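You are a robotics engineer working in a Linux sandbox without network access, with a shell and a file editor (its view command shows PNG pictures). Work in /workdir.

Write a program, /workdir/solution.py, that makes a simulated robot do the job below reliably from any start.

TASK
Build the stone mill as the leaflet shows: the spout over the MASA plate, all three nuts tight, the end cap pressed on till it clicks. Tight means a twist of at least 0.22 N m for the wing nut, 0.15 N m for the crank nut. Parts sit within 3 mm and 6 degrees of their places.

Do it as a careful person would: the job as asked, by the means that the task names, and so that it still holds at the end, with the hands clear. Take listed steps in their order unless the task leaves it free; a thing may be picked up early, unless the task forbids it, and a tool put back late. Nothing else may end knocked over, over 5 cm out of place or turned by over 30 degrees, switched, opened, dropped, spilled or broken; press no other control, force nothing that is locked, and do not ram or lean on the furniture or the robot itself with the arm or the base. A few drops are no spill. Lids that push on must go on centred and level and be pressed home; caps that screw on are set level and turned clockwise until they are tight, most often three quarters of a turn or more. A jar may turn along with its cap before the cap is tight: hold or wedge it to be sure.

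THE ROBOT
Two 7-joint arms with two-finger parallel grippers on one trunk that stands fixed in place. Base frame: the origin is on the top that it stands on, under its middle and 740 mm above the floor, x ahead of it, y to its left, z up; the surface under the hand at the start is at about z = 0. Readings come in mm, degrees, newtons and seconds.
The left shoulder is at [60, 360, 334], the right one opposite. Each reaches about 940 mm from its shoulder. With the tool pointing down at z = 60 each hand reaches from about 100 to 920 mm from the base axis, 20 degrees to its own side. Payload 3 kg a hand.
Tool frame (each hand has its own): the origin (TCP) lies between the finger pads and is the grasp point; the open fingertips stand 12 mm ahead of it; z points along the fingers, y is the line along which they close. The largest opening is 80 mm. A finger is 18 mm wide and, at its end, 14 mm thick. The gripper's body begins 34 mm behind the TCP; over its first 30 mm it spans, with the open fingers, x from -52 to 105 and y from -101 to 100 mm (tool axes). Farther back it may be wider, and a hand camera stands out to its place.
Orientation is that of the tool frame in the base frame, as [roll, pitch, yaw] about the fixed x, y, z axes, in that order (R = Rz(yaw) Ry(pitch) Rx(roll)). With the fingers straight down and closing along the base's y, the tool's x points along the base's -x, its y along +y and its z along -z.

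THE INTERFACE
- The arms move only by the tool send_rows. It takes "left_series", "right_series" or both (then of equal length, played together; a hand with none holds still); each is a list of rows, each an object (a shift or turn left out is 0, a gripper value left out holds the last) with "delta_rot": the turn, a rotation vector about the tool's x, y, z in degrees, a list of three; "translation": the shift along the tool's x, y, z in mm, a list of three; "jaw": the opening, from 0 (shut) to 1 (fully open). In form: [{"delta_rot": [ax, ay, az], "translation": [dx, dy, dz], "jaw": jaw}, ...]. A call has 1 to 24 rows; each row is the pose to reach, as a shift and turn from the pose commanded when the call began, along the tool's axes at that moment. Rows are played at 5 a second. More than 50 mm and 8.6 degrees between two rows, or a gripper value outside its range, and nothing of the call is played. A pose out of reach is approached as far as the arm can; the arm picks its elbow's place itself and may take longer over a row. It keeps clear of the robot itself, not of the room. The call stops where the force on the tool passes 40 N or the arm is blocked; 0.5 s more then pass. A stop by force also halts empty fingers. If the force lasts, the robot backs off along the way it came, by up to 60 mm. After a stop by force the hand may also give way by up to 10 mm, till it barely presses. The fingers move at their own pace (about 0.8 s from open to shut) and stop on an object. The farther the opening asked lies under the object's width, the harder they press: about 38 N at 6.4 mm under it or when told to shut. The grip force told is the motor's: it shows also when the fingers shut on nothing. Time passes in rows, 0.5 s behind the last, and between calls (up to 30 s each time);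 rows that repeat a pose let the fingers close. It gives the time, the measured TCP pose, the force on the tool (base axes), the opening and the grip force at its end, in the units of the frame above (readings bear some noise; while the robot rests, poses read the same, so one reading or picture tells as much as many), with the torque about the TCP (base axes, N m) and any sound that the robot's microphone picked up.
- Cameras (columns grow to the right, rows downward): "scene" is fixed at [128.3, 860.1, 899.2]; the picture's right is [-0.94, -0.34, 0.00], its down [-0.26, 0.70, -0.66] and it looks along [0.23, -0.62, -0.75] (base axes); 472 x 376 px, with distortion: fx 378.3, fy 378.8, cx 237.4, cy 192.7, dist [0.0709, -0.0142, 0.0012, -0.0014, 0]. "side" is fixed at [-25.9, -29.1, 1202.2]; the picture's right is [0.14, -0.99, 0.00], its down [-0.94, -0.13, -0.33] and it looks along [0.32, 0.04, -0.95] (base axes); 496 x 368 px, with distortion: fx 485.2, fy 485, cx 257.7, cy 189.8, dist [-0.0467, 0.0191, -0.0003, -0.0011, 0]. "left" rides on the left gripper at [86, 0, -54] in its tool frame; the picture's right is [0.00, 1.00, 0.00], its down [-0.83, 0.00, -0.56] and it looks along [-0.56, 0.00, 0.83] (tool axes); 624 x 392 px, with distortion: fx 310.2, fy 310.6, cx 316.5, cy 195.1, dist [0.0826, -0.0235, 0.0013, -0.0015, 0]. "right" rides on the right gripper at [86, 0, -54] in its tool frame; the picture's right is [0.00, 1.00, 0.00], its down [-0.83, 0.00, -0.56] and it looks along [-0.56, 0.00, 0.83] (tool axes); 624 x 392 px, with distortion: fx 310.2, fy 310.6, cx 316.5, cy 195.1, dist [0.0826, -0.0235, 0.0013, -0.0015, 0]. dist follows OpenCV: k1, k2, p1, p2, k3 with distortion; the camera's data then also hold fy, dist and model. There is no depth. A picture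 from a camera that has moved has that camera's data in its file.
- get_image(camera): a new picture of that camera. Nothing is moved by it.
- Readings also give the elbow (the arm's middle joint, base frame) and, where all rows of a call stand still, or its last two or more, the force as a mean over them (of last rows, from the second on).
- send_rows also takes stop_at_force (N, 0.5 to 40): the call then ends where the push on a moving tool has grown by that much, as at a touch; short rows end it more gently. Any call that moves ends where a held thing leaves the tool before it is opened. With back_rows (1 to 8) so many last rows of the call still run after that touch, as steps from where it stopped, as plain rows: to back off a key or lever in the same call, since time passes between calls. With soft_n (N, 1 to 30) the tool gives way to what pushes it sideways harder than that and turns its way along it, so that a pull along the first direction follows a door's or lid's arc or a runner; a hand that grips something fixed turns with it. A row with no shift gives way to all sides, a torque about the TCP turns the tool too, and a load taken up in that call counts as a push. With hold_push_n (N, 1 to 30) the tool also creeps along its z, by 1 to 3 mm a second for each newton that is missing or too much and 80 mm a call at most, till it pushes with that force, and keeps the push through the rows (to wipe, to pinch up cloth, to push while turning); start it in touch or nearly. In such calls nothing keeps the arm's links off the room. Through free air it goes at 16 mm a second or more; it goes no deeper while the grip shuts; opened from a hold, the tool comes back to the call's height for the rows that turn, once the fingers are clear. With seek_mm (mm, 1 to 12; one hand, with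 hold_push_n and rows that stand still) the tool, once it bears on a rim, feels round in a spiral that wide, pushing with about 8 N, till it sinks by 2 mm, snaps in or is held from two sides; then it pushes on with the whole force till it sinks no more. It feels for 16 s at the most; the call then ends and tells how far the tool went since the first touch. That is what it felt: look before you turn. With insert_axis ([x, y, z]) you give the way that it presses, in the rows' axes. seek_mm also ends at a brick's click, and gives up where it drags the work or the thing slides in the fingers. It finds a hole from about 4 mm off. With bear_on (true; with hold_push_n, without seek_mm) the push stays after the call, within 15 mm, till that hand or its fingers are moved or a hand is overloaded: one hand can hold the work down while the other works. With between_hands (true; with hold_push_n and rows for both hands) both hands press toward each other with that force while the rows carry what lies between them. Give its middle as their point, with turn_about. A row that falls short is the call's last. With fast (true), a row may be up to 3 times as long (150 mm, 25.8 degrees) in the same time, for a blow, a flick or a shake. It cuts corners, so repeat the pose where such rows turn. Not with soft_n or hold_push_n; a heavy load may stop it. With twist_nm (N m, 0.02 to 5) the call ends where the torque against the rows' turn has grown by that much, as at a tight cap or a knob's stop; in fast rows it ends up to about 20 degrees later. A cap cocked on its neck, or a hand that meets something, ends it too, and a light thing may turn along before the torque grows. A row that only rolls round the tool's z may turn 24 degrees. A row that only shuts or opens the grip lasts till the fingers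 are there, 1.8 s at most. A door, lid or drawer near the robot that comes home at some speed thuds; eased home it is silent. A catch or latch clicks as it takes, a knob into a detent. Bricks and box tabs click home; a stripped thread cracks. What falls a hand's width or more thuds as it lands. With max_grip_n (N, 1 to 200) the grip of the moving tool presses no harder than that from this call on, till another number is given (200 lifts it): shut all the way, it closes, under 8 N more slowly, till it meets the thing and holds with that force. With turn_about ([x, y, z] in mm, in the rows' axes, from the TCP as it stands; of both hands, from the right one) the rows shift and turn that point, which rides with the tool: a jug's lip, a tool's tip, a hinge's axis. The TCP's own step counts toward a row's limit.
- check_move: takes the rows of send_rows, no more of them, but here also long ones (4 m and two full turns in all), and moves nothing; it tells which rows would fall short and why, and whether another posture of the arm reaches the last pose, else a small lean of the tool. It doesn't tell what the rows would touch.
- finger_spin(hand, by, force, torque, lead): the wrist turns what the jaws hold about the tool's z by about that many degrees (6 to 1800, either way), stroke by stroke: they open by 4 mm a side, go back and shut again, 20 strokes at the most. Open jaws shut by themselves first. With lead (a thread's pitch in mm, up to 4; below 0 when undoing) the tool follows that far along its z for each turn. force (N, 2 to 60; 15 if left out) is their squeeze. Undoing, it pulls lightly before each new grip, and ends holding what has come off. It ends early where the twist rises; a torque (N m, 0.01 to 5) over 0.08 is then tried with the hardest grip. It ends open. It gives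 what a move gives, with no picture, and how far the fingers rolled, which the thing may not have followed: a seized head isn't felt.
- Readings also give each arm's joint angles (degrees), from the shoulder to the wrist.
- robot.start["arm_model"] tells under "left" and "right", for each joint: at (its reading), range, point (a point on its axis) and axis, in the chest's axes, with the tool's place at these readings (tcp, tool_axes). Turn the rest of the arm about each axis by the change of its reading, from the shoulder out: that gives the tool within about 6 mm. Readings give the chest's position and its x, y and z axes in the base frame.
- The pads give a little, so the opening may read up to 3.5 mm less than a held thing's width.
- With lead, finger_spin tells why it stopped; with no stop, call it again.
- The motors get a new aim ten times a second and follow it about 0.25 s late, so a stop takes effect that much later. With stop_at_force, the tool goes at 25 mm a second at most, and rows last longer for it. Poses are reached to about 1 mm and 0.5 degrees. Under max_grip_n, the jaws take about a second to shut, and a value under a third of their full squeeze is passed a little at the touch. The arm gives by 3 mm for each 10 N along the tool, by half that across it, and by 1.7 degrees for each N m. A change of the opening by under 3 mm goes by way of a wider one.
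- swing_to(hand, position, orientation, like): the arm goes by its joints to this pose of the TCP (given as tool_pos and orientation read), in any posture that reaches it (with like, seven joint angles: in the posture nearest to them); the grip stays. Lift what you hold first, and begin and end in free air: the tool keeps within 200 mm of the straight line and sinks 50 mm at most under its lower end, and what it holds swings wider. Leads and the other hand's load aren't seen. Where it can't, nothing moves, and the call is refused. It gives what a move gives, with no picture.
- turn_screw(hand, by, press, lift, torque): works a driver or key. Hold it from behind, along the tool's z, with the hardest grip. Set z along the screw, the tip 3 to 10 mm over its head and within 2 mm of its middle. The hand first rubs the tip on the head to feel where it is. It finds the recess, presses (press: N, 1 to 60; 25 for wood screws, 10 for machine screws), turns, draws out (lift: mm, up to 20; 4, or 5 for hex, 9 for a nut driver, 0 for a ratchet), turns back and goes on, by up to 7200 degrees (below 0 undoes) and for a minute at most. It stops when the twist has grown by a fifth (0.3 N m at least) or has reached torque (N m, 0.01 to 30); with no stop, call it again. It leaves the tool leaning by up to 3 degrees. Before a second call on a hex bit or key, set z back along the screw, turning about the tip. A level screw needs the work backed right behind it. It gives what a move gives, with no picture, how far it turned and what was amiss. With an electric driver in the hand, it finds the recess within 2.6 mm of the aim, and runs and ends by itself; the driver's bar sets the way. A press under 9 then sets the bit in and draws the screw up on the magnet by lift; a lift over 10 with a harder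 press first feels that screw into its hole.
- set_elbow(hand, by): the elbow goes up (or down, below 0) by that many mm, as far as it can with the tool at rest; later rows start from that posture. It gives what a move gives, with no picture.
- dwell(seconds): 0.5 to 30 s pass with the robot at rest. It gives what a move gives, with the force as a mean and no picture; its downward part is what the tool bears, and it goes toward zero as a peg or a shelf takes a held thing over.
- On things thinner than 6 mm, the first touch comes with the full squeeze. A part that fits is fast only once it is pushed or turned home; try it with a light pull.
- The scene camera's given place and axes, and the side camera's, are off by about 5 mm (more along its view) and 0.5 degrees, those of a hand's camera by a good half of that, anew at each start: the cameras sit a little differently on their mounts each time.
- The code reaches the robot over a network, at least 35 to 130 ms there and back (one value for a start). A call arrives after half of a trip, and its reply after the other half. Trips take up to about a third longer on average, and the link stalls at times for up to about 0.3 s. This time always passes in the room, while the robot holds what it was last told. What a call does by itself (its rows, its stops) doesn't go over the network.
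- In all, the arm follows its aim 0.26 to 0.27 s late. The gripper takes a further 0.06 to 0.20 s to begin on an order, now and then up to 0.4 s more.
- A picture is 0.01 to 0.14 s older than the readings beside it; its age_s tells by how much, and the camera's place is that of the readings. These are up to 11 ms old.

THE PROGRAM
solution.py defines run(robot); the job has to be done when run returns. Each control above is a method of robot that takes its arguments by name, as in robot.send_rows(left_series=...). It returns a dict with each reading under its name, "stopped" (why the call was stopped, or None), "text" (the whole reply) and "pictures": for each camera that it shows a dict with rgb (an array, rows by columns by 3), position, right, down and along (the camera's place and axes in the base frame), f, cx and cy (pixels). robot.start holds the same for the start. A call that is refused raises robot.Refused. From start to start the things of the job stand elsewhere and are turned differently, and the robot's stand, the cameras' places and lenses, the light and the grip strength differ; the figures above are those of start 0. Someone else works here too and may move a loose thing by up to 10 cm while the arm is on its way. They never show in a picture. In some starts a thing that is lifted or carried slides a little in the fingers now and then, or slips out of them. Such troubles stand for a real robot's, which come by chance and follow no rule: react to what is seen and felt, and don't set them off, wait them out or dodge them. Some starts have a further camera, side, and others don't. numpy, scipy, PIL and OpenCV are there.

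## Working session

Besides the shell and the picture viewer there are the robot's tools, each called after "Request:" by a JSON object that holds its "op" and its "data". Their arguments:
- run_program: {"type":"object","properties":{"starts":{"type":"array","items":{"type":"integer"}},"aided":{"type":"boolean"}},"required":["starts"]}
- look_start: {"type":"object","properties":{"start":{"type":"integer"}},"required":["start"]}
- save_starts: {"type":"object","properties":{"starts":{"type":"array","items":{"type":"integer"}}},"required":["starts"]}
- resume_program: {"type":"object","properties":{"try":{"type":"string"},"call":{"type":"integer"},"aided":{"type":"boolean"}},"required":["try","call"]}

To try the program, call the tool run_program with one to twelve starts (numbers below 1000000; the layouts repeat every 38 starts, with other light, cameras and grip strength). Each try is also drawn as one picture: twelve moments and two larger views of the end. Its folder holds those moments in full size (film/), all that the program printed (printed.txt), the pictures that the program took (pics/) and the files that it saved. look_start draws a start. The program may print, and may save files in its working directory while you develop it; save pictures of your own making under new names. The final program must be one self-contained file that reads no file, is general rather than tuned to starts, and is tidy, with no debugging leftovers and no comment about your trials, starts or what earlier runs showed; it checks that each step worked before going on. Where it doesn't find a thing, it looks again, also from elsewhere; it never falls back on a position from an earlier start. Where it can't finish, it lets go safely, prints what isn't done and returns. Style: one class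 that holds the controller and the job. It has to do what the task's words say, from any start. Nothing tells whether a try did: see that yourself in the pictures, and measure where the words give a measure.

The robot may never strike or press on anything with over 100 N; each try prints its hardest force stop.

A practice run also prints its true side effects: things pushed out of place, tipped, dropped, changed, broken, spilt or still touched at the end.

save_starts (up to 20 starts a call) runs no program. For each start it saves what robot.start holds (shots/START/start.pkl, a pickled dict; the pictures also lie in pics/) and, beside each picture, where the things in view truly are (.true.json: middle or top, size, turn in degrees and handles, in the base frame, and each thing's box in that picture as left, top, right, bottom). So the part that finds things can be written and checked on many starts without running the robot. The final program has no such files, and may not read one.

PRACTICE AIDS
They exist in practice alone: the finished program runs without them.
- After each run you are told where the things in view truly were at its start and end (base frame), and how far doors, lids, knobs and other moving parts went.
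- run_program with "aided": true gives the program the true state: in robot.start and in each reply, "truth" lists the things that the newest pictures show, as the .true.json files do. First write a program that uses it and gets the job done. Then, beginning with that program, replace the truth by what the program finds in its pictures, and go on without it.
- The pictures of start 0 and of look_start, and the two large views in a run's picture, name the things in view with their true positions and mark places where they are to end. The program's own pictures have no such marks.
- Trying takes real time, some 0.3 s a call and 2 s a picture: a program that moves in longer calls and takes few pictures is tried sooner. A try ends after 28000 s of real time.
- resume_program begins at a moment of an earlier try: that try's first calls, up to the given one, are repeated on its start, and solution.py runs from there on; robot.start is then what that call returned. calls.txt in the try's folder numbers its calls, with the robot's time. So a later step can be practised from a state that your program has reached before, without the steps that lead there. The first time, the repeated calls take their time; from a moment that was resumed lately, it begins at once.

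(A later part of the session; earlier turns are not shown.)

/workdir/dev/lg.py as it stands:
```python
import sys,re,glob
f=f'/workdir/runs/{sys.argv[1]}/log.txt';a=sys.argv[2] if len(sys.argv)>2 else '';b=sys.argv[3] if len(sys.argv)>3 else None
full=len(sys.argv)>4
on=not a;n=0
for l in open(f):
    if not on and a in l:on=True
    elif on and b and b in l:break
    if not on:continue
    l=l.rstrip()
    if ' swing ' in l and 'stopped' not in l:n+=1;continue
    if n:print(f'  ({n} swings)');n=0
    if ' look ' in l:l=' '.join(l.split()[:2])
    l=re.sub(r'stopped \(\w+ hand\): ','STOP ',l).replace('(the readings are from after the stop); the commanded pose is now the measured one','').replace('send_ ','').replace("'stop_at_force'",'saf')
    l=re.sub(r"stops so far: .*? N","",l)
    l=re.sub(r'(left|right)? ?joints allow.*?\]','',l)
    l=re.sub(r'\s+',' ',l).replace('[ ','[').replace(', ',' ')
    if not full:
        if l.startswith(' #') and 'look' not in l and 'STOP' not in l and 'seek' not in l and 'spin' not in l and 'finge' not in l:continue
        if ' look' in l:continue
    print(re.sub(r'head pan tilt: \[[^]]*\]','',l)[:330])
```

```bash
cd /workdir && cat src/q_work.py
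```

```text
    # ------------------------------------------------------------ taking and putting

    def note(self, *what):
        pass

    def held_body(self, view):
        load = self.load[view.hand]
        return [(load.part.shape, view.tool @ load.pose)] if load else []

    def localise(self, view):
        """Corrects the view's and the tool's pose by where the base shows in the view."""
        screens = [body for body in self.bodies() if body[0] is not BASE] + self.held_body(view)
        base, support = fit_pose([view], BASE, self.base, (1.2, 1.2, 1, 0.12, 0.12, 0.12), screens, shift(*view.tool[:3, 3]), 1)
        self.note("drift", untwist(inv(self.base) @ base), support)
        if support > 0.25:
            view.camera, view.tool = self.base @ inv(base) @ view.camera, self.base @ inv(base) @ view.tool
            self.bias[view.hand] = view.tool @ inv(view.reading)
        return view

    def fit_held(self, view, pose, spread, searches):
        """The held part's pose in the tool's frame that suits the view best, and its support."""
        shape = self.load[view.hand].part.shape
        fitted, support = fit_pose([view], shape, view.tool @ pose, spread, self.bodies(), view.tool, searches)
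        return inv(view.tool) @ fitted, support

    def check_hold(self, view):
        """Follows the held part where it has slid or swung in the fingers."""
        load = self.load[view.hand]
        pivot = load.part.kind.pivot
        seen, support = self.fit_held(view, load.seen, SNUG, 1)
        first = support
        for angles, gain in (((0,), 1.15), ((-9, 9, -18, 18, -27, 27, -36, 36), 1.4)):
            if support < (1.0 if len(angles) == 1 else 0.62) * load.support:
                fits = [self.fit_held(view, turn(y=angle) @ load.seen, (3, 0.5, 3, pivot / 3, max(pivot, abs(angle) / 4), pivot / 2.5), 2)
                        for angle in angles]
                best = max(fits, key=lambda fit: fit[1])
                if best[1] > gain * support + 0.02:
                    seen, support = best
        self.note("slid", untwist(seen @ inv(load.seen)), first, support, load.support)
        load.pose, load.seen = seen @ inv(load.seen) @ load.pose, seen
        if support < 0.3 * load.support:
            raise Trouble(f"the {load.part.name} does not sit in the fingers as it did")
        return view

    def confirm(self, part, views, spread, least=0.1):
        """Fits the part's pose to the views; the last of them has to bear it out."""
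        before, part.trail = part.pose, [apply(part.pose, part.shape.middle)]
        self.refit(part, views, spread)
        score = self.score(part, views[-1:])
        self.note("confirm", untwist(inv(before) @ part.pose), score)
        if score < least and part.seated:
            part.pose = before
        elif score < least:
            part.pose = None
            raise Trouble(f"the {part.name} is not where it was")

    def come_down(self, part, move):
        """Brings the open fingers to the part, and looks at it twice on the way."""
        hand, grasp = move.hand, move.grasp
        part.tried = [(hand, part.pose @ grasp.pose), (hand, move.pose @ grasp.pose)]
        self.set_jaws(hand, grasp.opening)
        self.travel(hand, move.pick_joints)
        rise, views = self.pick_rise(part), [self.look(hand)]
        self.confirm(part, views, ON_TABLE)
        goal = part.pose @ grasp.pose
        self.glide(hand, (raised(goal, rise), 5), (raised(goal, 7), 5), stop_at_force=6)
        self.confirm(part, views + [self.look(hand)], NEAR_TABLE, 0.06)
        self.glide(hand, (part.pose @ grasp.pose, 2), stop_at_force=5)

    def take_hold(self, part, move):
        hand, grasp = move.hand, move.grasp
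        self.come_down(part, move)
        self.set_jaws(hand, 0)
        if abs(self.opening(hand) - grasp.width) > 2.5 + grasp.width / 15:
            self.set_jaws(hand, grasp.opening)
            raise Trouble(f"the fingers missed the {part.name}")
        part.pose = shift(*grasp.offset * self.tool(hand)[:3, 1]) @ part.pose

    def rake(self, part):
        move = self.plan_rake(part)
        if np.isinf(move.cost):
            raise Trouble(f"no hand can get behind the {part.name}")
        way = move.pose @ inv(part.pose)
        self.come_down(part, move)
        self.glide(move.hand, (way @ self.commanded(move.hand), 4), stop_at_force=12)
        part.pose = shift(*-4 * unit(way[:3, 3])) @ way @ part.pose
        self.glide(move.hand, (shift(*-3 * unit(way[:3, 3])) @ self.tool(move.hand), 3))
        self.release(move.hand, move.grasp.opening, self.pick_rise(part))
        self.confirm(part, [self.look(move.hand)], ON_TABLE)

    def pick(self, part, move):
        hand, rise = move.hand, self.pick_rise(part)
        self.take_hold(part, move)
        view = self.look(hand)
        self.refit(part, [view])
        load = Record(part=part, pose=inv(view.tool) @ part.pose, grasp=move.grasp, opening=self.opening(hand))
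        self.load[hand], part.on_mill = load, False
        load.seen, load.support = self.fit_held(view, load.pose, SNUG, 0)
        self.note("grasp", untwist(load.pose @ move.grasp.pose), load.support, self.opening(hand))
        self.glide(hand, (raised(self.commanded(hand), rise), 12))
        load.weight = -self.state[hand + "_force"][2]

    def holding(self, hand, pose):
        """The tool pose that puts the held part at this pose."""
        return pose @ inv(self.load[hand].pose)

    def carried(self, hand):
        return self.tool(hand) @ self.load[hand].pose

    def carry(self, move, poses, rise):
        """Takes the held part to above its place, or to another of the poses if it has slid; returns the place and a view."""
        hand, load = move.hand, self.load[move.hand]
        for _ in range(4):
            self.travel(hand, move.place_joints)
            view = self.check_hold(self.look(hand))
            if norm(untwist(load.pose @ move.grasp.pose)) < 6:
                return move.pose, view
            move = self.plan_carry(hand, poses, rise)
            if np.isinf(move.cost):
                break
        raise Trouble(f"the {load.part.name} has slid too far in the fingers")

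    def release(self, hand, opening, rise):
        self.load[hand] = None
        if all(self.set_jaws(hand, opening) for _ in range(3)):
            raise Trouble(f"the {hand} hand could not let go")
        self.glide(hand, (raised(self.tool(hand), 15), 5), (raised(self.tool(hand), rise), 15))

    def put_down(self, part, move):
        hand = move.hand
        pose = self.carry(move, like_poses(move.pose, part.kind), 40)[0]
        self.glide(hand, *[(self.holding(hand, raised(pose, height)), pace) for height, pace in ((7, 5), (-4, 1))], stop_at_force=3)
        part.pose = pose
        part.relays += 1
        self.release(hand, move.grasp.opening, self.pick_rise(part))
        self.confirm(part, [self.look(hand)], ON_TABLE)

    # ------------------------------------------------------------ seating a part

    def sight_mate(self, view):
        """Fits the lean and the turn of the spindle, or of the crank once that is on."""
        spindle, crank, held = self.parts["spindle"], self.parts["crank"], self.held_body(view)
        if crank.seated:
            pose, support = fit_pose([view], CRANK, crank.pose, (0.5, 0.5, 0.5, 0.5, 1, 3), self.bodies(["crank"]) + held)
            self.note("mate", untwist(inv(self.base) @ pose), support)
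            if support > 0.15:
                self.place_crank(pose)
        elif spindle.seated:
            lean = 0.05 if self.parts["bush"].seated else 0.5
            upright = shift(*self.base[:2, 3], SPINDLE_FOOT) @ turn(z=yaw_of(spindle.pose))
            spindle.pose, support = fit_pose([view], SPINDLE, upright, (0.3, 0.3, 0.1, lean, lean, 6), self.bodies(["spindle"]) + held)
            self.note("mate", untwist(inv(self.base) @ spindle.pose), support)

    def place_crank(self, pose):
        moved = pose @ inv(self.parts["crank"].pose)
        for part in (self.parts[name] for name in ("crank", "grip", "end cap")):
            if part.seated:
                part.pose = moved @ part.pose

    def find_crank(self):
        """Looks from above how far the crank has turned."""
        crank, hub = self.parts["crank"], raised(self.base, CRANK_FOOT)
        self.fixtures["unseen"] = (solid(lathe([(0, 95), (90, 95)])), hub)
        try:
            views = [self.localise(view) for view in self.look_from_above(self.HANDS, hub[:3, 3], 250, (86, 74, 62))]
        finally:
            del self.fixtures["unseen"]
        screens = self.bodies(["crank", "grip", "end cap"])
        fits = [fit_pose(views, CRANK, hub @ turn(z=angle), (0.3, 0.3, 0.5, 0.3, 2, 4), screens, searches=1) for angle in range(0, 360, 8)]
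        pose, support = max(fits, key=lambda fit: fit[1])
        self.note("crank", untwist(inv(self.base) @ pose), yaw_of(crank.pose), yaw_of(pose), support, np.array([fit[1] for fit in fits]))
        if support < 0.2:
            raise Trouble("the crank is not to be seen on the spindle")
        self.place_crank(pose)

    def feel_in(self, hand, seat, way):
        """Lets the held part sink along its way. Where it comes to stand on a rim, it is rubbed round and set on anew."""
        load = self.load[hand]
        sort, near = load.part.kind, min(5, (way[-1, 2] - seat[2, 3]) / 2.2)
        loose = self.parts["spindle"].seated and not self.parts["bush"].seated and sort is not KINDS["bridge"]

        def tool_at(height, offset):
            x, y = (np.interp(height, way[:, 2], way[:, k]) + offset[k] for k in (0, 1))
            return self.holding(hand, shift(x, y, height) @ turn(z=offset[2]) @ shift(*-seat[:3, 3]) @ seat)

        middle, stalls, height = np.zeros(3), 0, self.carried(hand)[2, 3]
        for _ in range(60):
            rows = int(np.clip((height - seat[2, 3]) / (0.4 * sort.push) + (1 if sort.short else 3), 3, 12 if sort.push < 4 else 20))
            offsets = np.zeros((rows, 3))
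            if stalls and (stalls % 3 != 0 if loose else stalls % 4 == 0):
                offsets = np.tile(self.random.normal(size=3) * (1, 1, sort.slack) * min(0.4 + 0.12 * stalls, 2), (7, 1))
                self.glide(hand, (raised(self.commanded(hand), 3.5), 4), (tool_at(height + 3, middle + offsets[0]), 4))
            elif stalls:
                offsets = spiral(min(0.8 + 0.7 * stalls, 3.5), sort.slack * min(stalls / 2, 2), self.random.uniform(0, 7))
            poses = [tool_at(height, middle + offset) for offset in offsets]
            if norm(untwist(inv(self.commanded(hand)) @ poses[0])[3:]) > 7:
                self.glide(hand, (poses[0], 4))
            self.bear_down(hand, poses, sort.push)
            force = np.array(self.state[hand + "_force"]) + (0, 0, load.weight)
            sunk, height = height - self.carried(hand)[2, 3], self.carried(hand)[2, 3]
            self.note("felt", stalls, height - seat[2, 3], middle + offsets[-1], force)
            stalled = sunk < 0.25 * sort.push * len(offsets) and (sunk < 1.8 or force[2] > sort.push / 2)
            if height - seat[2, 3] < (near if stalled else 2.5 if sort.short else -np.inf):
                return
            if height < seat[2, 3] - 4:
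                raise Trouble(f"the {load.part.name} went past its seat")
            if sunk > 1.8:
                middle, stalls = middle + offsets[-1], 0
            stalls += stalled
            if norm(force[:2]) > 2.5:
                middle[:2] += force[:2] / 6 + 0.4 * unit(force[:2])
            if stalled and stalls % 3 == 0:
                self.check_hold(self.localise(self.look(hand)))
                height = self.carried(hand)[2, 3]
            if stalls > 14:
                break
        raise Trouble(f"the {load.part.name} would not go down")

    def seat(self, part, move):
        """Takes the held part to its seat; returns the pose that it is to have there."""
        hand, step = move.hand, self.step_for(part)
        seat, view = self.carry(move, step.poses, step.rise)
        for height, options in ((10, {}), (3, dict(stop_at_force=8))):
            self.sight_mate(self.localise(view or self.check_hold(self.look(hand))))
            step, view = self.step_for(part), None
            seat = min(step.poses, key=lambda pose: norm(untwist(inv(seat) @ pose)))
            self.glide(hand, (self.holding(hand, shift(*step.way[-1] + (0, 0, height) - seat[:3, 3]) @ seat), 10), **options)
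        if step.free:
            self.glide(hand, (raised(self.commanded(hand), -step.free), 5), stop_at_force=5)
        self.feel_in(hand, seat, step.way)
        self.note("seated at", untwist(inv(self.base) @ self.carried(hand)))
        return seat @ shift(z=-step.short)

    def check_seat(self, part, hand):
        """Looks whether the part lies where it belongs; if it doesn't, notes where it is."""
        view = self.localise(self.look(hand))
        if part.sort in ("grip", "end cap"):
            self.sight_mate(view)
        seat, others = part.pose, self.bodies([part.name])
        fits = [fit_pose([view], part.shape, seat, (1.2, 1.2, 1.2, 1, 1, 3), others)]
        if fits[0][1] < 0.45:
            fits += [fit_pose([view], part.shape, raised(seat, height), (2, 2, 3, 2, 2, 6), others) for height in range(0, 140, 8)]
        pose, support = max(fits, key=lambda fit: fit[1] * (1.3 if fit is fits[0] else 1))
        miss = untwist(inv(seat) @ pose)
        self.note("lies at", untwist(inv(self.base) @ pose), miss, support)
        part.pose, part.trail = (pose if support > 0.22 else None), [seat[:3, 3]]
        if part.pose is None or norm(miss[:3]) > 3 or norm(miss[3:5]) > 4:
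            part.seated, part.on_mill = False, part.pose is not None
            raise Trouble(f"the {part.name} is not in its seat")

    # ------------------------------------------------------------ nuts and the cap

    def free_turn(self, hand):
        """How far the tool can roll back and ahead about its own axis."""
        arm, angles = self.arms[hand], np.arange(-180, 181, 4.0)
        poses = np.array([self.tool(hand) @ turn(z=angle) for angle in angles])
        bodies, crank = self.bodies(), self.parts["crank"]
        if crank.seated:
            bodies += [(CRANK, raised(crank.pose @ turn(z=angle), 5)) for angle in (-22, -11, 4)]
        blocked = angles[self.gaps(placed_balls(poses, HAND_BALLS), HAND_BALLS[:, 3], bodies) < 4]
        low, high = np.sort((arm.limits[:, 6] - self.joints(hand)[6]) * np.sign(arm.axes[6] @ arm.tool[:3, 2]))
        return min(-low - 10, *(-blocked[blocked < 0] - 4), 180), min(high - 10, *(blocked[blocked > 0] - 4), 180)

    def roll(self, hand, part, angle, pace, torque):
        """Turns the gripped nut clockwise while bearing down on it; tells if its twist stopped the tool."""
        count, before = int(np.ceil(angle / pace)), self.tool(hand)
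        poses = [self.commanded(hand) @ turn(z=angle * k / count) for k in range(1, count + 1)]
        stopped = self.bear_down(hand, poses, 3, twist_nm=torque)
        moved = np.r_[np.array(self.state[hand + "_force"][:2]) / 20, self.tool(hand)[2, 3] - before[2, 3]]
        part.pose = shift(*moved) @ part.pose @ turn(z=yaw_of(self.tool(hand)) - yaw_of(before))
        self.note("stroke", angle, wrap(yaw_of(before) - yaw_of(self.tool(hand)) - 150) + 150, torque, part.pose[:3, 3] - self.base[:3, 3], self.state[hand + "_moment"], self.state[hand + "_force"], self.opening(hand), stopped and stopped[:50])
        return "torque" in (stopped or "")

    def regrip(self, hand, part, grasp, back):
        """Lets go of the nut, rolls back and grips it again."""
        over_nut = shift(*part.pose[:3, 3] + grasp.pose[:3, 3]) @ turn(z=yaw_of(self.commanded(hand) @ DOWN)) @ DOWN
        centred, count = inv(self.commanded(hand)) @ over_nut, int(np.ceil(back / 23.5))
        steps = [np.eye(4), centred] + [centred @ turn(z=-back * k / count) for k in range(1, count + 1)]
        self.play(hand, steps + steps[-1:], [part_span(part.shape) + 12] * len(steps) + [0])
        if abs(self.opening(hand) - grasp.width) > 4:
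            raise Trouble(f"the fingers lost their grip on the {part.name}")

    def screw_down(self, hand, part, grasp):
        """Runs the nut down in quick strokes until it is snug, then tightens it slowly."""
        snug = False
        for _ in range(45):
            ahead = self.free_turn(hand)[1]
            if ahead > 45 and snug:
                if self.wrench(hand, part, min(ahead, 66)):
                    return
                snug = False
            elif ahead > 30 and not snug:
                snug = self.roll(hand, part, ahead, 22.5, 0.15)
            back = self.free_turn(hand)[0]
            self.regrip(hand, part, grasp, back - back % 180 if part.kind.period else back)
        raise Trouble(f"the {part.name} would not get tight")

    def wrench(self, hand, part, angle, brake=20):
        """The last slow stroke; tells if the nut is tight. The crank nut is pushed aside, which wedges the spindle in its bush."""
        if part.sort == "wing nut":
            return self.roll(hand, part, angle, 3, 0.4)
        middle, aside, push = self.commanded(hand), 0.0, 0.0
        while push < brake - 3 and aside < 12:
            aside += min((brake - push) / 6, 2.5)
            self.glide(hand, (middle @ shift(y=aside), 3))
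            push = norm(self.state[hand + "_force"][:2])
        stopped = self.follow(hand, [middle @ turn(z=k) @ shift(y=aside) for k in np.arange(3, angle + 1, 3)], twist_nm=0.4)
        torque = 0.4 if "torque" in (stopped or "") else self.state[hand + "_moment"][2]
        self.note("torque", aside, push, torque, self.state[hand + "_moment"], self.state[hand + "_force"], stopped)
        self.glide(hand, (middle @ turn(z=yaw_of(middle) - yaw_of(self.tool(hand))), 3))
        return torque >= 0.23

    def press_home(self, hand):
        for force in (12, 25):
            if not self.sounds:
                self.glide(hand, (raised(self.tool(hand), -4 - force / 3), 1), stop_at_force=force)
        self.note("sounds", self.sounds)

    # ------------------------------------------------------------ the job

    def fit_part(self, part):
        """Takes the part one stage further; tells if it is fitted."""
        if self.parts["crank"].seated and (part.sort != "crank nut" or part.seated):
            self.find_crank()
        if part.seated:
            return self.retighten(part)
        if part.sort == "bridge" and not part.on_mill and self.hold_cost(part) > 12:
            self.rake(part)
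            return False
        step = self.step_for(part)
        move = self.plan_transfer(part, step)
        hand = move.hand
        self.note("plan", part.name, move.hand, move.final, move.cost, untwist(move.grasp.pose @ DOWN))
        self.pick(part, move)
        if not move.final:
            self.put_down(part, move)
            return False
        self.sounds = []
        part.pose = self.seat(part, move)
        if part.sort == "end cap":
            self.press_home(hand)
            part.pose = raised(part.pose, -1)
        if part.sort == "crank":
            part.pose = part.pose @ turn(y=-DROOP)
        if part.sort in ("wing nut", "crank nut"):
            part.pose, part.seated, self.load[hand] = self.carried(hand), True, None
            return self.tighten(part, move)
        part.seated = True
        self.release(hand, move.grasp.opening, step.rise)
        self.check_seat(part, hand)
        return True

    def tighten(self, part, move):
        self.screw_down(move.hand, part, move.grasp)
        self.release(move.hand, part_span(part.shape) + 12, 40)
        self.note("ends at", part.pose[:3, 3] - self.base[:3, 3])
        part.pose[2, 3] = 152 if part.sort == "wing nut" else 182
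        view = self.localise(self.look(move.hand))
        pose, support = fit_pose([view], part.shape, part.pose, (1, 1, 2, 0.1, 0.1, 15), self.bodies([part.name]))
        self.note("nut lies at", untwist(inv(self.base) @ pose), support)
        return True

    def retighten(self, part):
        """Takes hold of a nut that is already on its thread, and tightens it."""
        grasps = [grasp for grasp in part.kind.grasps if grasp.exact]
        spots = self.stations(part, [part.pose], grasps, self.pick_rise(part))
        move = self.best_transfer(spots, spots, self.transfer_costs(spots, spots), True)
        if np.isinf(move.cost):
            raise Trouble(f"no hand can get at the {part.name} to tighten it")
        self.take_hold(part, move)
        return self.tighten(part, move)

    def withdraw(self, hand):
        """Lifts the hand straight up, clear of the mill if it is over it."""
        tool, load = self.tool(hand), self.load[hand]
        middle = self.carried(hand) if load else tool
        height = 225 if norm(middle[:2, 3] - self.base[:2, 3]) < 150 else 70
        if not load and self.opening(hand) > 1 and self.state[hand + "_grip_force"] > 3:
            self.set_jaws(hand, self.opening(hand) + 30)
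        if middle[2, 3] < height:
            self.glide(hand, (raised(tool, height - middle[2, 3]), 5), stop_at_force=20)

    def set_aside(self, hand):
        part = self.load[hand].part
        for poses in self.free_poses(part):
            move = self.plan_carry(hand, np.concatenate([like_poses(pose, part.kind) for pose in poses]), 40)
            if move.cost < 10:
                return self.put_down(part, move)
        raise Trouble(f"there is no place to put the {part.name} down")

    def persist(self, part, work):
        """Repeats a piece of work until it tells that it is done, and picks up the thread after any trouble."""
        troubles, shaken = [], False
        for _ in range(10):
            try:
                for hand in self.HANDS if shaken else ():
                    self.withdraw(hand)
                    if self.load[hand]:
                        self.set_aside(hand)
                shaken = False
                if part.pose is None:
                    self.search(part)
                if work(part):
                    return
            except (Trouble, self.robot.Refused) as error:
                self.note("TROUBLE", error)
                troubles, shaken = troubles + [str(error)], True
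                part.shunned, part.tried = part.shunned + part.tried, []
                if troubles.count(str(error)) > (1 if part.pose is None and "nowhere" in str(error) else 3):
                    break
        raise Trouble(troubles[-1] if troubles else f"the {part.name} could not be brought to its seat")

    def hold_cost(self, part):
        return self.least_cost(self.holds(part))

    def make_room(self):
        """Moves aside those parts which the growing mill would put out of reach."""
        places, later = [part.pose for part in self.parts.values()], []
        for part in self.parts.values():
            step = self.step_for(part)
            if norm(apply(part.pose, part.shape.middle)[:2] - self.base[:2, 3]) < 300 and part.sort != "trough":
                ends = self.seat_stations(part, step)
                cost = self.plan_direct(part, ends).cost - ends.costs.min() if part.sort == "spindle" else self.hold_cost(part)
                later.append((part, ends, cost))
            part.pose, part.seated = raised(step.poses[0], -step.short), True
        for part, place in zip(self.parts.values(), places):
            part.pose, part.seated = place, False
        for part, ends, cost in later:
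            self.note("room", part.name, cost, self.hold_cost(part))
            if cost > max(self.hold_cost(part) + 2, 5):
                self.persist(part, lambda _: self.move_aside(part, ends))

    def move_aside(self, part, ends):
        move = self.plan_relay(part, ends)
        if np.isfinite(move.cost):
            self.pick(part, move)
            self.put_down(part, move)
        return True
```

```bash
cd /workdir && cat src/n_see.py dev/hook_base.py dev/h10.py dev/h12.py
```

```text
    # ------------------------------------------------------------ finding the mill and its parts

    def look_from_above(self, hands, point, height, elevations=(90, 78, 66)):
        """A list with a view of the point, as near to the height and the first elevation as an arm gets; or an empty one."""
        ways = np.array(list(product((1, 1.3), elevations, range(0, 360, 30))))
        poses = np.array([viewpoint(point, far * height / np.sin(np.radians(steep)), steep, bearing) for far, steep, bearing in ways])
        screens = self.stand + [body for body in self.fixtures.values() if body[0] is not UNSEEN]
        clear = [unhidden(np.array([point], float) + (0, 0, 3), (pose @ MOUNT)[:3, 3], screens)[0] for pose in poses]
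        costs = 3 * ways[:, 0] + np.abs(elevations[0] - ways[:, 1]) / 12 + np.where(clear, 0, 20)
        hand = self.reach(hands, poses, costs)
        return [self.look(hand)] if hand else []

    def sweep(self, xs, ys, height):
        """Views of the table from above these places, which are counted from the base."""
        spots = [self.base[:3, 3] + (x, y, 0) for k, y in enumerate(ys) for x in xs[::1 if k % 2 else -1]]
        divide = np.clip(50, min(spot[1] for spot in spots) + 1, max(spot[1] for spot in spots) - 1)
        return [view for spot in spots for view in self.look_from_above([self.HANDS[int(spot[1] < divide)]], spot, height)]

    def mask(self, views, bodies=()):
        """Marks the pixels of each view that show neither the robot nor the wall nor the bodies."""
        for view in views:
            hidden = covered(view, finger_bodies(view.tool, view.opening) + self.stand + list(bodies))
            view.open = ~hidden & (table_points(view)[..., 0] < self.wall - 2)

    def survey(self):
        """Finds the base, the room round it and all the parts."""
        self.fixtures["unseen"] = (UNSEEN, np.eye(4))
        self.park("right")
        views = []
        for hand, spot in (("left", (350, 300, 0)), ("right", (350, -50, 0)), ("left", (400, 550, 0)), ("right", (400, -300, 0))):
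            if self.base is None:
                views += self.look_from_above([hand], spot, 520)
                self.base = self.find_base(views)
        if self.base is None:
            raise Trouble("the mill's base is nowhere to be seen")
        views += self.sweep((-170, 130), (460, 230, 0, -230, -460), 440)
        self.study(views)
        del self.fixtures["unseen"]
        for _ in range(3):
            views += [view for part in self.unproven() for view in self.inspect(part)]
            self.find_parts(self.missing(), views)
        self.map_clutter(views)

    def study(self, views):
        found = self.find_base(views)
        self.base = self.base if found is None else found
        self.calibrate(views)
        self.wall = 1000.0
        self.mask(views)
        self.base = max((self.base, self.base @ turn(z=180)), key=lambda pose: self.plate_contrast(views, pose))
        self.fixtures["base"] = (BASE, self.base)
        self.find_room(views)
        self.find_parts(self.missing(), views)
        self.map_clutter(views)

    def unproven(self):
        return sorted((part for part in self.parts.values() if part.pose is not None and not part.proven),
                      key=lambda part: -part.pose[1, 3])

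    def inspect(self, part):
        """Looks at the part from close by, and forgets its place if it isn't there."""
        middle = apply(part.pose, part.shape.middle)
        height = 190 + 0.3 * norm(part.shape.high - part.shape.low)
        views = self.look_from_above(self.HANDS, middle, height, (74, 86, 62, 50))
        if views:
            self.refit(part, views, anew=True)
        part.proven = not views or self.score(part, views) > 0.19
        if not part.proven:
            part.mistaken.append(middle)
            part.pose = None
        return views

    def refit(self, part, views, spread=ON_TABLE, anew=False):
        """Fits a part on the table to the views; anew also tries its other turns."""
        self.mask(views, self.bodies([part.name]))
        seeds = [part.pose]
        if anew and part.sort == "spindle":
            middle = shift(*apply(part.pose, part.shape.middle))
            seeds = [middle @ turn(z=angle) @ inv(middle) @ part.pose @ shift(z=z) for angle in SIDES for z in (-12, 0, 12)]
        elif anew and part.kind.period and not part.kind.outline_period:
            seeds = [part.pose @ turn(z=angle) for angle in range(0, 180, 15)]
        others = self.bodies([part.name])
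        part.pose = max((fit_pose(views, part.shape, seed, spread, others) for seed in seeds), key=lambda fit: fit[1])[0]

    def score(self, part, views):
        """How well the edges and the colours in the views bear out the part's pose, from 0 to 1."""
        support = fit_pose(views, part.shape, part.pose, SNUG, self.bodies([part.name]), searches=0)[1]
        return support * overlap(views, part.shape, part.pose, part.kind.colours)

    def search(self, part):
        """Looks for a part that isn't where it was: first where it was last seen or held, then all over the table."""
        places = part.trail + [self.base[:3, 3] + (x, y, 0) for y in (0, 230, 460, -230, -460) for x in (-170, 130)]
        part.pose, part.mistaken, views = None, [], []
        for place in np.array(places) * (1, 1, 0):
            self.fixtures["unseen"] = (solid(lathe([(0, 200), (85, 200)])), shift(*place))
            try:
                views += self.look_from_above(self.HANDS, place, 330)
            finally:
                del self.fixtures["unseen"]
            for _ in range(2):
                self.find_parts([part], views, place)
                if part.pose is not None:
                    views += self.inspect(part)
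                if part.pose is not None:
                    return
        raise Trouble(f"the {part.name} is nowhere to be seen")

    def missing(self):
        return [part for part in self.parts.values() if part.pose is None]

    def find_base(self, views):
        self.mask(views)
        grid = table_grid((150, 620), (-500, 800))
        evidence = level_map(views, [share_of(tints_of(view), (BOARD, RED)) for view in views], grid, 18)[0]
        fits = []
        for pose in likely_places(evidence, grid, BASE, np.eye(4), 180, 5):
            pose = shift(*pose[:3, 3]) @ turn(z=wrap(yaw_of(pose), 180))
            fits += [fit_pose([view], BASE, pose, ON_TABLE) for view in best_views(views, pose[:3, 3], 2)]
        pose, support = max(fits, key=lambda fit: fit[1], default=(None, 0))
        return pose if support > 0.3 else None

    def calibrate(self, views):
        """Finds how each camera really sits on its hand, from the finger pads and from the base."""
        merged = [pad_view([view for view in views if view.hand == hand]) for hand in self.HANDS]
        pads = [(view, points, tangents, 4 * weights) for view in merged
                for points, tangents, weights in [pad_edges(view.opening)]]
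        self.mount = {view.hand: rough_mount(view) for view in merged}
        for _ in range(2):
            for view in views:
                view.camera = view.told @ self.mount[view.hand]
            sights = [(view, *seen_edges(view, BASE, inv(view.camera) @ self.base, finger_bodies(view.tool, view.opening)))
                      for view in views]
            sights = [sight for sight in sights if len(sight[1]) > 150]

            def trial(values):
                mounts = {hand: self.mount[hand] @ twist(six) for hand, six in zip(self.HANDS, values[3:].reshape(2, 6))}
                return mounts, self.base @ shift(*values[:2]) @ turn(z=values[2])

            def seen_as(values):
                mounts, base = trial(values)
                return ([inv(sight[0].told @ mounts[sight[0].hand]) @ base for sight in sights]
                        + [inv(MOUNT @ mounts[hand]) for hand in self.HANDS])

            spread = [3, 3, 3] + [2, 2, 2, 0.5, 0.5, 0.5] * 2
            self.mount, self.base = trial(fit_edges(sights + pads, seen_as, spread, (4, 2.5, 1.5))[0])
        for view in views:
            view.camera = view.told @ self.mount[view.hand]

    def plate_contrast(self, views, pose):
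        """How much yellower the middle of the base's front is than its ends, if the base has this pose."""
        contrasts = [0.0]
        spots = apply(pose, [[(-85, y + k, z) for k in range(-24, 25, 6) for z in (5, 9, 13)] for y in (0, -75, 75)])
        for view in views:
            pixels, eye = pixels_of(view, spots), apply(inv(pose), view.camera[:3, 3])
            if eye[0] < -110 and in_picture(view, pixels).all() and sample(view.open.astype(np.float32), pixels).min() > 0.5:
                tints = sample(tints_of(view), pixels).mean(1)
                contrasts.append((tints[1:] - tints[0])[:, :2].sum(1).min())
        return max(contrasts)

    def find_room(self, views):
        """Finds the wall and the leaflet."""
        grid = table_grid((self.base[0, 3] + 60, 950), (self.base[1, 3] - 600, self.base[1, 3] + 600))
        for view in views:
            view.bare = cv2.erode((bare_table(view) & view.open).astype(np.float32), np.ones((3, 3)))
        taken = not_bare(views, grid)[0]
        self.wall = np.percentile(np.where(taken, 0, grid[..., 0]).max(0), 70) + 3
        taken = np.where(grid[..., 0] < self.wall - 4, taken, 0.5).astype(np.float32)
        fits = [fit_pose(best_views(views, pose[:3, 3], 6), LEAFLET, pose, ON_TABLE)
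                for pose in likely_places(taken, grid, LEAFLET, turn(z=-16), 33, 4)]
        if fits:
            self.fixtures["leaflet"] = (LEAFLET, max(fits, key=lambda fit: fit[1])[0])

    def candidates(self, name, views, grid, allowed):
        """Poses on the table at which the views may show this kind of part, with their scores, the best first."""
        sort = KINDS[name]
        evidence = level_map(views, [share_of(tints_of(view), sort.colours) for view in views], grid, sort.level)[0]
        poses = likely_places(evidence, grid, sort.shape, sort.rest, sort.outline_period, 10, allowed)
        if name in ("spindle", "crank"):
            poses += [shift(*middle) @ turn(z=180) @ shift(*-middle) @ pose
                      for pose in poses[:3] for middle in [apply(pose, sort.shape.middle)]]
        rough = [(pose, best_views(views, apply(pose, sort.shape.middle), 4)) for pose in poses]
        rough = sorted(((overlap(near, sort.shape, pose, sort.colours), pose, near) for pose, near in rough),
                       key=lambda entry: -entry[0])
        found = []
        for agreement, pose, near in rough[:5]:
            if agreement > 0.5 * rough[0][0]:
                pose, support = fit_pose(near, sort.shape, pose, ON_TABLE, searches=1)
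                found.append(Record(kind=name, pose=pose, support=support, agreement=overlap(near, sort.shape, pose, sort.colours)))
                found[-1].score = support * found[-1].agreement
        return sorted(found, key=lambda entry: -entry.score)

    def find_parts(self, parts, views, around=None):
        """Gives the parts the poses that suit the views best, the large ones first; it searches around a point if given."""
        if around is None:
            grid = table_grid((-60, self.wall), self.base[1, 3] + np.array([-700, 700]))
        else:
            grid = table_grid(around[0] + np.array([-240, 240]), around[1] + np.array([-240, 240]))
        for large in (True, False):
            wanted = [part for part in parts if (norm(part.shape.high - part.shape.low) > 100) == large]
            self.mask(views, [body for body in self.bodies() if body[0] is not UNSEEN])
            allowed = large or ~large_patches(views, grid)
            found = [entry for sort in dict.fromkeys(part.sort for part in wanted)
                     for entry in self.candidates(sort, views, grid, allowed)]
            for entry in sorted(found, key=lambda entry: -entry.score):
                part = next((part for part in wanted if part.sort == entry.kind and part.pose is None), None)
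                if part and entry.score > 0.12 and not self.taken(part, entry.pose):
                    part.pose, part.score = entry.pose, entry.score

    def taken(self, part, pose):
        """Whether the part would share its place with a known one, or lie where it was not found before."""
        middle = apply(pose, part.shape.middle)
        for other in self.parts.values():
            if other.pose is not None and other is not part and not other.seated:
                for a, here, b, there in ((part, pose, other, other.pose), (other, other.pose, part, pose)):
                    spot = apply(inv(there) @ here, a.shape.middle)
                    if norm((spot - b.shape.middle)[:2] / (b.shape.high - b.shape.low)[:2]) < 0.5 and b.sort != "spindle":
                        return True
        return any(norm(middle - place) < 12 for place in part.mistaken)

    def map_clutter(self, views, cell=6.0):
        """Maps whatever else stands on the table, from where it hides the table top."""
        grid = table_grid((-60, self.wall - 8), self.base[1, 3] + np.array([-800, 800]), cell)
        self.mask(views)
        for view in views:
            known = covered(view, [body for body in self.bodies() if body[0] is not UNSEEN] + self.stand, 5)
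            bare = (bare_table(view) & view.open) | known
            view.bare = cv2.erode(cv2.medianBlur(bare.astype(np.float32), 3), np.ones((5, 5)))
        table = np.zeros(grid.shape[:2], np.uint8)
        spots = np.argwhere(ndimage.binary_opening(~not_bare(views, grid)[0], iterations=4))
        cv2.fillConvexPoly(table, cv2.convexHull(spots[:, ::-1].astype(np.int32)), 1)
        filled = np.zeros(table.shape + (36,), bool)
        for k in range(int(110 / cell)):
            filled[..., k] = np.all(not_bare(views, grid + (0, 0, k * cell)), 0)
        filled &= ndimage.binary_erosion(table, iterations=4)[..., None]
        filled &= ndimage.binary_dilation(filled[..., 1:4].all(2), iterations=6)[..., None]
        filled = np.maximum.accumulate(filled[..., ::-1], 2)[..., ::-1]
        distances = np.minimum(ndimage.distance_transform_edt(~filled) * cell - cell / 2, 100) if filled.any() else filled + 100.0
        self.clutter = Record(corner=grid[0, 0], cell=cell, distances=distances)

    def new_part(self, name):
        sort = name if name in KINDS else name.split(" ", 1)[1]
        return Record(name=name, sort=sort, kind=KINDS[sort], shape=KINDS[sort].shape, pose=None, seated=False, on_mill=False, proven=False, relays=0,
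                      mistaken=[], trail=[], tried=[], shunned=[])


import pickle,time,os,json,sys,traceback
np.set_printoptions(precision=1,suppress=True,linewidth=200)
LOG=open('log.txt','w') if os.path.basename(os.getcwd())!='workdir' else sys.stdout
def log(*a):print(*a,file=LOG,flush=True)
KEYS=('mount','bias','base','parts','fixtures','wall','clutter','load','extra')
class Dev(MillBuilder):
    nv=0;nc=0;tag='';extra=None
    def call(self,control,**a):
        t=time.time();h=a.get('hand') or ('left' if 'left_series' in a else 'right');t0=self.state['t']
        try:r=super().call(control,**a)
        except self.robot.Refused as e:
            log('  REFUSED',control,e);raise
        self.nc+=1;s=self.state
        x={k:v for k,v in a.items() if 'series' not in k and k not in('hand','position','orientation','like')}
        if control=='swing_to':x=f"like{np.array(a['like'])} q{self.joints(h)}"
        if control=='send_rows':r0=a[h+'_series'];x=f"n{len(r0)} {np.array(r0[-1]['translation'])}{np.array(r0[-1]['delta_rot'])} {x or ''}"
        tx=' '.join(l for l in r['text'].split('\n') if not any(l.startswith(k) for k in('left_','right_','chest','t: ','stopped (')) and 'joints allow' not in l)
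        log(f"  #{self.nc} {s['t']:.1f} {control[:5]} {h[0]} {x or ''} -> {s[h+'_tool_pos']} {s[h+'_orientation']} F{s[h+'_force']} M{s[h+'_moment']} o{s[h+'_opening']} g{s[h+'_grip_force']} {r['stopped'] or ''} {tx[:400]}")
        return r
    def look(self,hand):
        v=super().look(hand);self.nc+=1
        v.tag=self.tag+'-'+sys._getframe(1).f_code.co_name
        d={k:x for k,x in vars(v).items() if k!='tones'};d['rgb']=cv2.imencode('.png',v.rgb)[1]
        d['world']={n:(p.pose,p.seated) for n,p in self.parts.items()};d['load']={h:l and (l.part.name,l.pose) for h,l in self.load.items()};d['base']=self.base
        pickle.dump(d,open(f'v{self.nc:03d}_{v.tag.replace(" ","")}.pkl','wb'));log(f'  #{self.nc} look',hand,v.tag)
        return v
    def save(self,name):
        pickle.dump({'nc':self.nc,'st':{k:v for k,v in self.state.items() if k not in('pictures','truth')},**{k:getattr(self,k) for k in KEYS}},open(f'ck_{name.replace(" ","")}.pkl','wb'));log('CHECKPOINT',name,self.nc)
    def restore(self,f):
        d=pickle.load(open(f,'rb'))
        for k,v in d.items():setattr(self,k,v)
        self.bias={h:np.eye(4) for h in self.HANDS}
        for p in self.parts.values():
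            for k,v in vars(self.new_part(p.name)).items():
                if k in('kind','shape') or not hasattr(p,k):setattr(p,k,v)
    def inspect(self,part):
        self.tag=part.name;r=super().inspect(part);log('INSPECT',part.name,part.proven,None if part.pose is None or not r else round(self.score(part,r),2),None if part.pose is None else (part.pose[:2,3],round(yaw_of(part.pose),1)));return r
    def note(self,*a):
        if a[0]=='TROUBLE':print(f"{self.state['t']:.0f}s",a[1]);self.ntr=getattr(self,'ntr',0)+1;self.save(f'trouble{self.ntr}')
        log('   ',*[np.round(x,2).tolist() if isinstance(x,(np.ndarray,float,np.floating)) else x for x in a])
    def persist(self,part,work):
        self.tag=part.name;log('PART',part.name);super().persist(part,work);self.save(part.name+('' if part.seated else '_aside'))
    def cheat(self):
        s=self.s=int(os.getcwd().split('_start')[1].split('/')[0]);w=pickle.load(open('/workdir/dev/worlds.pkl','rb'))[s%38]
        self.base=w['base'];self.wall=w['wall'];bx,by=self.base[:2,3]
        self.fixtures={'base':(BASE,self.base),'leaflet':(LEAFLET,w['leaflet']),'div':(solid(block((-96,96),(-55,2),(0,88)),lathe([(0,102),(52,60)],190,-194),lathe([(0,90),(58,60)],-60,-179)),shift(bx+30,by-506))}
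        for n,P in w['parts'].items():self.parts[n].pose=P;self.parts[n].proven=True
        self.park('right');views=[]
        for h,k in(('left',1),('right',-1)):
            for d in((-100,120*k,0),(60,0,0),(-60,-60*k,0)):views+=self.look_from_above([h],self.base[:3,3]+d,380)
        self.calibrate(views);self.fixtures['base']=(BASE,self.base);log('CAL',self.base[:2,3],yaw_of(self.base),[untwist(m) for m in self.mount.values()]);self.save('cheat')
TN={'trough':('masa trough',(-14.5,0,12)),'bed stone':('bed stone',(0,0,15)),'runner stone':('runner stone',(0,0,22)),'feed worm':('feed worm',(0,0,25)),'hopper':('corn hopper',(0,0,27)),'bridge':('mill bridge',(0,0,6)),'bush':('bearing bush',(0,0,11)),'crank':('mill crank',(-37.5,0,37)),'grip':('crank grip',(0,0,27.5)),'wing nut':('wing nut',(0,0,10.5)),'crank nut':('crank nut',(0,0,8)),'end cap':('end cap',(0,0,8)),'spindle':('mill spindle',(0,0,95))}
class Spy:
    def __init__(s,r):s.r=r;s.truth=None
    def __getattr__(s,k):return getattr(s.r,k)
    def get_image(s,**a):
        x=s.r.get_image(**a);s.truth=x.get('truth');return x
def tline(b,part,pose):
    T=getattr(b.robot,'truth',None)
    if not T or pose is None:return ''
    n,c=TN[part.sort];c=apply(pose,c);ts=[t for t in T if t['name']==n]
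    if not ts:return f'{part.name}:unseen'
    t=min(ts,key=lambda t:norm(t['centre']-c))
    return f"{part.name}: true-bel{np.array(t['centre'])-c} @{np.array(t['centre'])-b.base[:3,3]} yaw{t['yaw']:.0f}/{yaw_of(pose):.1f} tilt{t['tilt']}/{tilt_of(pose):.1f} z{t['foot_top_z']}"
def truthlog(b,*names):
    o=[tline(b,l.part,b.carried(h)) for h,l in b.load.items() if l]+[tline(b,b.parts[n],b.parts[n].pose) for n in names]
    if any(o):log('    TRUE',' | '.join(o))
def _wrap(name,after):
    f=getattr(MillBuilder,name)
    def g(self,*a,**k):
        r=f(self,*a,**k);after(self,*a);return r
    setattr(Dev,name,g)
_wrap('sight_mate',lambda b,v:truthlog(b,*[n for n in('spindle','crank') if b.parts[n].seated][-1:]))
_wrap('check_seat',lambda b,p,*a:truthlog(b,p.name,*['spindle']*(b.parts['spindle'].seated and p.name!='spindle')))
_wrap('find_crank',lambda b:truthlog(b,'crank','crank nut'))
_wrap('tighten',lambda b,p,*a:truthlog(b,p.name))
def chain(b,names):
    for n in names:
        p=b.parts[n]
        try:b.persist(p,b.fit_part)
        except Exception as e:
            log('FAILED',n,repr(e),traceback.format_exc() if not isinstance(e,Trouble) else '');print('FAILED',n,e)
            for h,l in b.load.items():
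                if l:b.look(h);truthlog(b)
            return False
    return True
def run(robot):
    b=Dev(Spy(robot));b.cheat()
    if b.s in(6,25,1):
        b.make_room();chain(b,ORDER)
    else:
        chain(b,['spindle','bridge','bush','first wing nut','second wing nut','crank','crank nut','grip','end cap'])
    print('t',b.state['t'])
def _w(self,hand,part,angle):
    if part.sort=='wing nut':return MillBuilder.wrench(self,hand,part,angle)
    def tl():self.look(hand);truthlog(self,'crank','crank nut')
    tl()
    for br in(0,12,20,20,28):
        if self.joints(hand)[6]>75:
            self.play(hand,[np.eye(4)],40);self.play(hand,[turn(z=-20*k) for k in range(1,4)]+[turn(z=-60)],[40,40,40,0]);log('BACK')
        log('EXP',br);MillBuilder.wrench(self,hand,part,39,br);tl()
    return True
Dev.wrench=_w
def run(robot):
    b=Dev(Spy(robot));b.restore('/workdir/runs/020_start1/ck_crank.pkl')
    c=b.parts['crank'];log(untwist(inv(b.base)@c.pose))
    c.pose=shift(*b.base[:2,3],163.7)@turn(z=yaw_of(c.pose))@turn(y=-4)
    chain(b,['crank nut','grip','end cap'])
    print('t',b.state['t'])
```

```bash
cd /workdir && python3 dev/lg.py 025_start1 "crank nut" "end cap" | grep -v "drift\|swings" | cut -c1-220 | head -60; sed -n 505,545p runs/025_start1/calls.txt | cut -c1-200
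```

```text
PART crank nut
 plan crank nut left True 1.69 [0.0 0.0 17.0 -0.0 -0.0 -165.0]
 confirm [-0.36 0.41 0.0 -0.0 0.0 0.01] 0.6
 confirm [0.39 0.08 0.73 -0.0 0.0 -0.0] 0.42
 grasp [0.45 0.44 0.63 0.03 -0.03 -0.22] 0.47 25.4
 slid [0.03 -0.05 0.04 0.02 0.03 -0.0] 0.52 0.52 0.47
 mate [0.24 0.05 163.71 3.61 -2.82 99.66] 0.27
 TRUE crank nut: true-bel[-1.5 -0.1 -1.2] @[0. 1.6 216. ] yaw86/85.2 tilt0/0.1 z[208.0 224.0] | crank: true-bel[-0. -1. 0.] @[7. -40.4 198. ] yaw-80/99.7 tilt4/4.0 z[157.0 239.0]
 slid [0.0 -0.05 0.02 0.02 0.02 -0.0] 0.53 0.53 0.47
 mate [0.26 0.0 163.73 3.62 -2.81 99.49] 0.35
 TRUE crank nut: true-bel[-0.2 -0.4 -0.9] @[-1. 0.6 210. ] yaw85/84.7 tilt1/0.4 z[202.0 218.0] | crank: true-bel[0.1 -1. -0. ] @[7. -40.4 198. ] yaw-80/99.5 tilt4/4.0 z[157.0 239.0]
 felt 0 6.94 [0.0 0.0 0.0] [0.3 0.2 1.6]
 felt 1 4.24 [0.0 0.0 0.0] [0.5 1.4 -1.2]
 felt 0 0.84 [0.0 0.0 0.0] [0.4 -1.2 2.4]
 seated at [0.19 -0.26 189.04 0.08 -0.12 84.74]
 stroke 80.0 79.7 0.15 [0.18 -0.23 188.84] [0.1 0.1 0.01] [-0.2 0.7 0.9] 25.4 None
CHECKPOINT trouble1 567
 TROUBLE the crank nut would not get tight
 crank [0.0 -0.0 163.7 0.13 0.11 96.45] 99.49 96.41 0.4 [0.05 0.01 0.05 0.02 0.01 0.04 0.08 0.09 0.08 0.18 0.09 0.38 0.4 0.37 0.12 0.11 0.1 0.07 0.02 0.03 0.03 0.06 0.04 0.02 0.06 0.02 0.03 0.04 0.04 0.07 0.05 0.13 0.14 
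 TRUE crank: true-bel[-0.3 -4.1 -2.7] @[4. -41.4 198. ] yaw-84/96.4 tilt4/0.2 z[157.0 239.0] | crank nut: true-bel[0.8 -1.2 -0.8] @[1. -1.4 196. ] yaw7/5.0 tilt1/0.1 z[188.0 205.0]
 confirm [-0.38 -2.54 0.01 0.0 -0.0 -0.0] 0.0
 confirm [-0.23 -2.34 -0.41 0.0 -0.0 0.0] 0.55
 stroke 108.0 108.3 0.15 [0.08 -2.56 187.93] [0.05 0.12 0.0] [-1.7 0.4 3.4] 25.5 None
 stroke 108.0 108.4 0.15 [-0.04 -2.55 187.23] [0.04 0.1 0.01] [-2.3 0.2 4.6] 24.8 None
 stroke 108.0 108.2 0.15 [-0.16 -2.5 186.83] [0.12 0.11 -0.02] [-2.5 0.9 3.6] 25.3 None
 stroke 108.0 108.0 0.15 [-0.18 -2.51 186.73] [0.03 0.12 0.03] [-0.3 -0.1 2.9] 25.1 None
 stroke 108.0 108.1 0.15 [-0.21 -2.54 186.63] [0.07 0.11 -0.02] [-0.7 -0.6 2.8] 24.9 None
 stroke 108.0 108.5 0.15 [-0.4 -2.51 186.43] [0.1 0.21 -0.03] [-3.7 0.5 3.0] 25.5 None
 stroke 108.0 108.5 0.15 [-0.47 -2.5 185.73] [0.12 0.21 0.03] [-1.5 0.3 2.7] 24.6 None
 stroke 108.0 107.9 0.15 [-0.53 -2.4 185.23] [0.03 0.06 0.02] [-1.2 2.0 2.5] 25.4 None
 stroke 108.0 108.5 0.15 [-0.57 -2.25 184.73] [-0.03 0.04 0.01] [-0.8 3.0 2.4] 25.1 None
 stroke 108.0 108.1 0.15 [-0.54 -2.11 184.43] [0.04 0.01 0.0] [0.6 2.7 2.4] 25.1 None
 stroke 108.0 108.4 0.15 [-0.52 -2.04 183.93] [0.13 0.01 0.05] [0.5 1.4 0.9] 25.7 None
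 stroke 108.0 108.2 0.15 [-0.62 -1.98 183.43] [0.04 0.07 -0.01] [-2.0 1.3 4.0] 24.8 None
 stroke 108.0 108.0 0.15 [-0.73 -1.96 182.93] [0.07 0.08 0.02] [-2.2 0.4 3.0] 25.3 None
 stroke 108.0 108.2 0.15 [-0.77 -1.96 182.33] [-0.03 0.08 0.0] [-0.9 -0.1 2.5] 25.2 None
 stroke 108.0 108.3 0.15 [-0.75 -1.95 181.73] [-0.02 -0.05 0.01] [0.5 0.2 2.3] 25.1 None
 stroke 108.0 108.4 0.15 [-0.75 -1.97 181.33] [-0.01 0.04 0.02] [-0.1 -0.4 3.8] 25.6 None
 stroke 108.0 108.3 0.15 [-0.85 -1.95 181.03] [-0.03 0.12 0.0] [-2.0 0.5 3.5] 24.8 None
 stroke 108.0 108.0 0.15 [-0.88 -1.97 180.53] [0.11 0.09 -0.03] [-0.6 -0.4 4.1] 25.4 None
 stroke 108.0 108.3 0.15 [-0.92 -1.97 180.13] [-0.02 0.04 -0.02] [-0.7 -0.1 3.1] 25.3 None
 stroke 108.0 57.3 0.15 [-0.95 -1.94 179.93] [-0.01 0.06 0.02] [-0.7 0.6 1.2] 25.2 stopped in row 4 (right hand): the torque grew by
 TRUE crank: true-bel[-4.3 -1.1 -0.7] @[0. -38.4 200. ] yaw-89/96.4 tilt1/0.2 z[163.0 238.0] | crank nut: true-bel[1. 0.6 2.1] @[0. -1.4 190. ] yaw58/51.1 tilt1/0.1 z[182.0 199.0]
EXP 0
 torque 0.0 0.0 0.11 [0.03 -0.05 0.11] [-0.4 0.0 0.3] None
 TRUE crank: true-bel[-25.3 6.9 -0.7] @[-21. -30.4 200. ] yaw-124/96.4 tilt0/0.2 z[163.0 238.0] | crank nut: true-bel[1. 1.6 2.1] @[0. -0.4 190. ] yaw21/51.1 tilt0/0.1 z[182.0 199.0]
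EXP 12
 torque 5.17 11.31 0.13 [0.0 -0.02 0.13] [5.9 -0.4 0.3] None
 TRUE crank: true-bel[-34.3 12.9 -0.7] @[-30. -24.4 200. ] yaw-142/96.4 tilt1/0.2 z[163.0 238.0] | crank nut: true-bel[-0. 0.6 3.1] @[-1. -1.4 191. ] yaw3/51.1 tilt1/0.1 z[182.0 199.0]
EXP 20
 torque 8.27 17.01 0.22 [-0.14 -0.13 0.22] [15.9 -19.3 5.8] None
 TRUE crank: true-bel[-43.3 28.9 -0.7] @[-39. -8.4 200. ] yaw-166/96.4 tilt1/0.2 z[162.0 238.0] | crank nut: true-bel[-2. 2.6 3.1] @[-3. 0.6 191. ] yaw-23/51.1 tilt1/0.1 z[182.0 199.0]
EXP 20
 torque 4.91 19.25 0.12 [-0.25 -0.04 0.12] [2.1 -11.0 2.8] None
 TRUE crank: true-bel[-44.3 41.9 -0.7] @[-40. 4.6 200. ] yaw174/96.4 tilt1/0.2 z[162.0 238.0] | crank nut: true-bel[-2. 2.6 3.1] @[-3. 0.6 191. ] yaw-44/51.1 tilt1/0.1 z[182.0 199.0]
EXP 28
 torque 9.48 32.83 -0.01 [-0.03 0.02 -0.01] [-0.1 -3.6 1.3] stopped in row 2 (right hand): the force on the tool passed its limit at 46 N 
 TRUE crank: true-bel[-40.3 41.9 0.3] @[-36. 4.6 201. ] yaw174/96.4 tilt0/0.2 z[163.0 238.0] | crank nut: true-bel[2. 2.6 2.1] @[1. 0.6 190. ] yaw-43/51.1 tilt0/0.1 z[182.0 199.0]
 ends at [-0.95 -1.94 179.93]
 nut lies at [-0.6 -0.64 181.82 0.1 -0.09 50.74] 0.47
505 1027.8 s send_rows
506 1027.9 s get_image
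507 1029.6 s send_rows
508 1030.8 s send_rows
509 1031.0 s get_image
510 1032.8 s send_rows
511 1036.8 s swing_to
512 1038.4 s swing_to
513 1040.0 s swing_to
514 1040.9 s swing_to
515 1041.0 s get_image
516 1042.7 s send_rows
517 1042.8 s get_image
518 1044.4 s send_rows
519 1046.8 s send_rows
520 1050.1 s send_rows
521 1051.9 s send_rows
522 1053.8 s send_rows
523 1055.8 s send_rows
524 1057.7 s send_rows
525 1059.5 s send_rows
526 1061.2 s send_rows
527 1063.0 s send_rows
528 1064.8 s send_rows
529 1066.6 s send_rows
530 1068.5 s send_rows
531 1070.5 s send_rows
532 1072.5 s send_rows
533 1074.6 s send_rows
534 1076.9 s send_rows
535 1079.0 s send_rows
536 1080.9 s send_rows
537 1082.7 s send_rows
538 1084.5 s send_rows
539 1086.3 s send_rows
540 1088.5 s send_rows
541 1090.3 s send_rows
542 1092.1 s send_rows
543 1094.3 s send_rows
544 1096.1 s send_rows
545 1097.9 s send_rows
```

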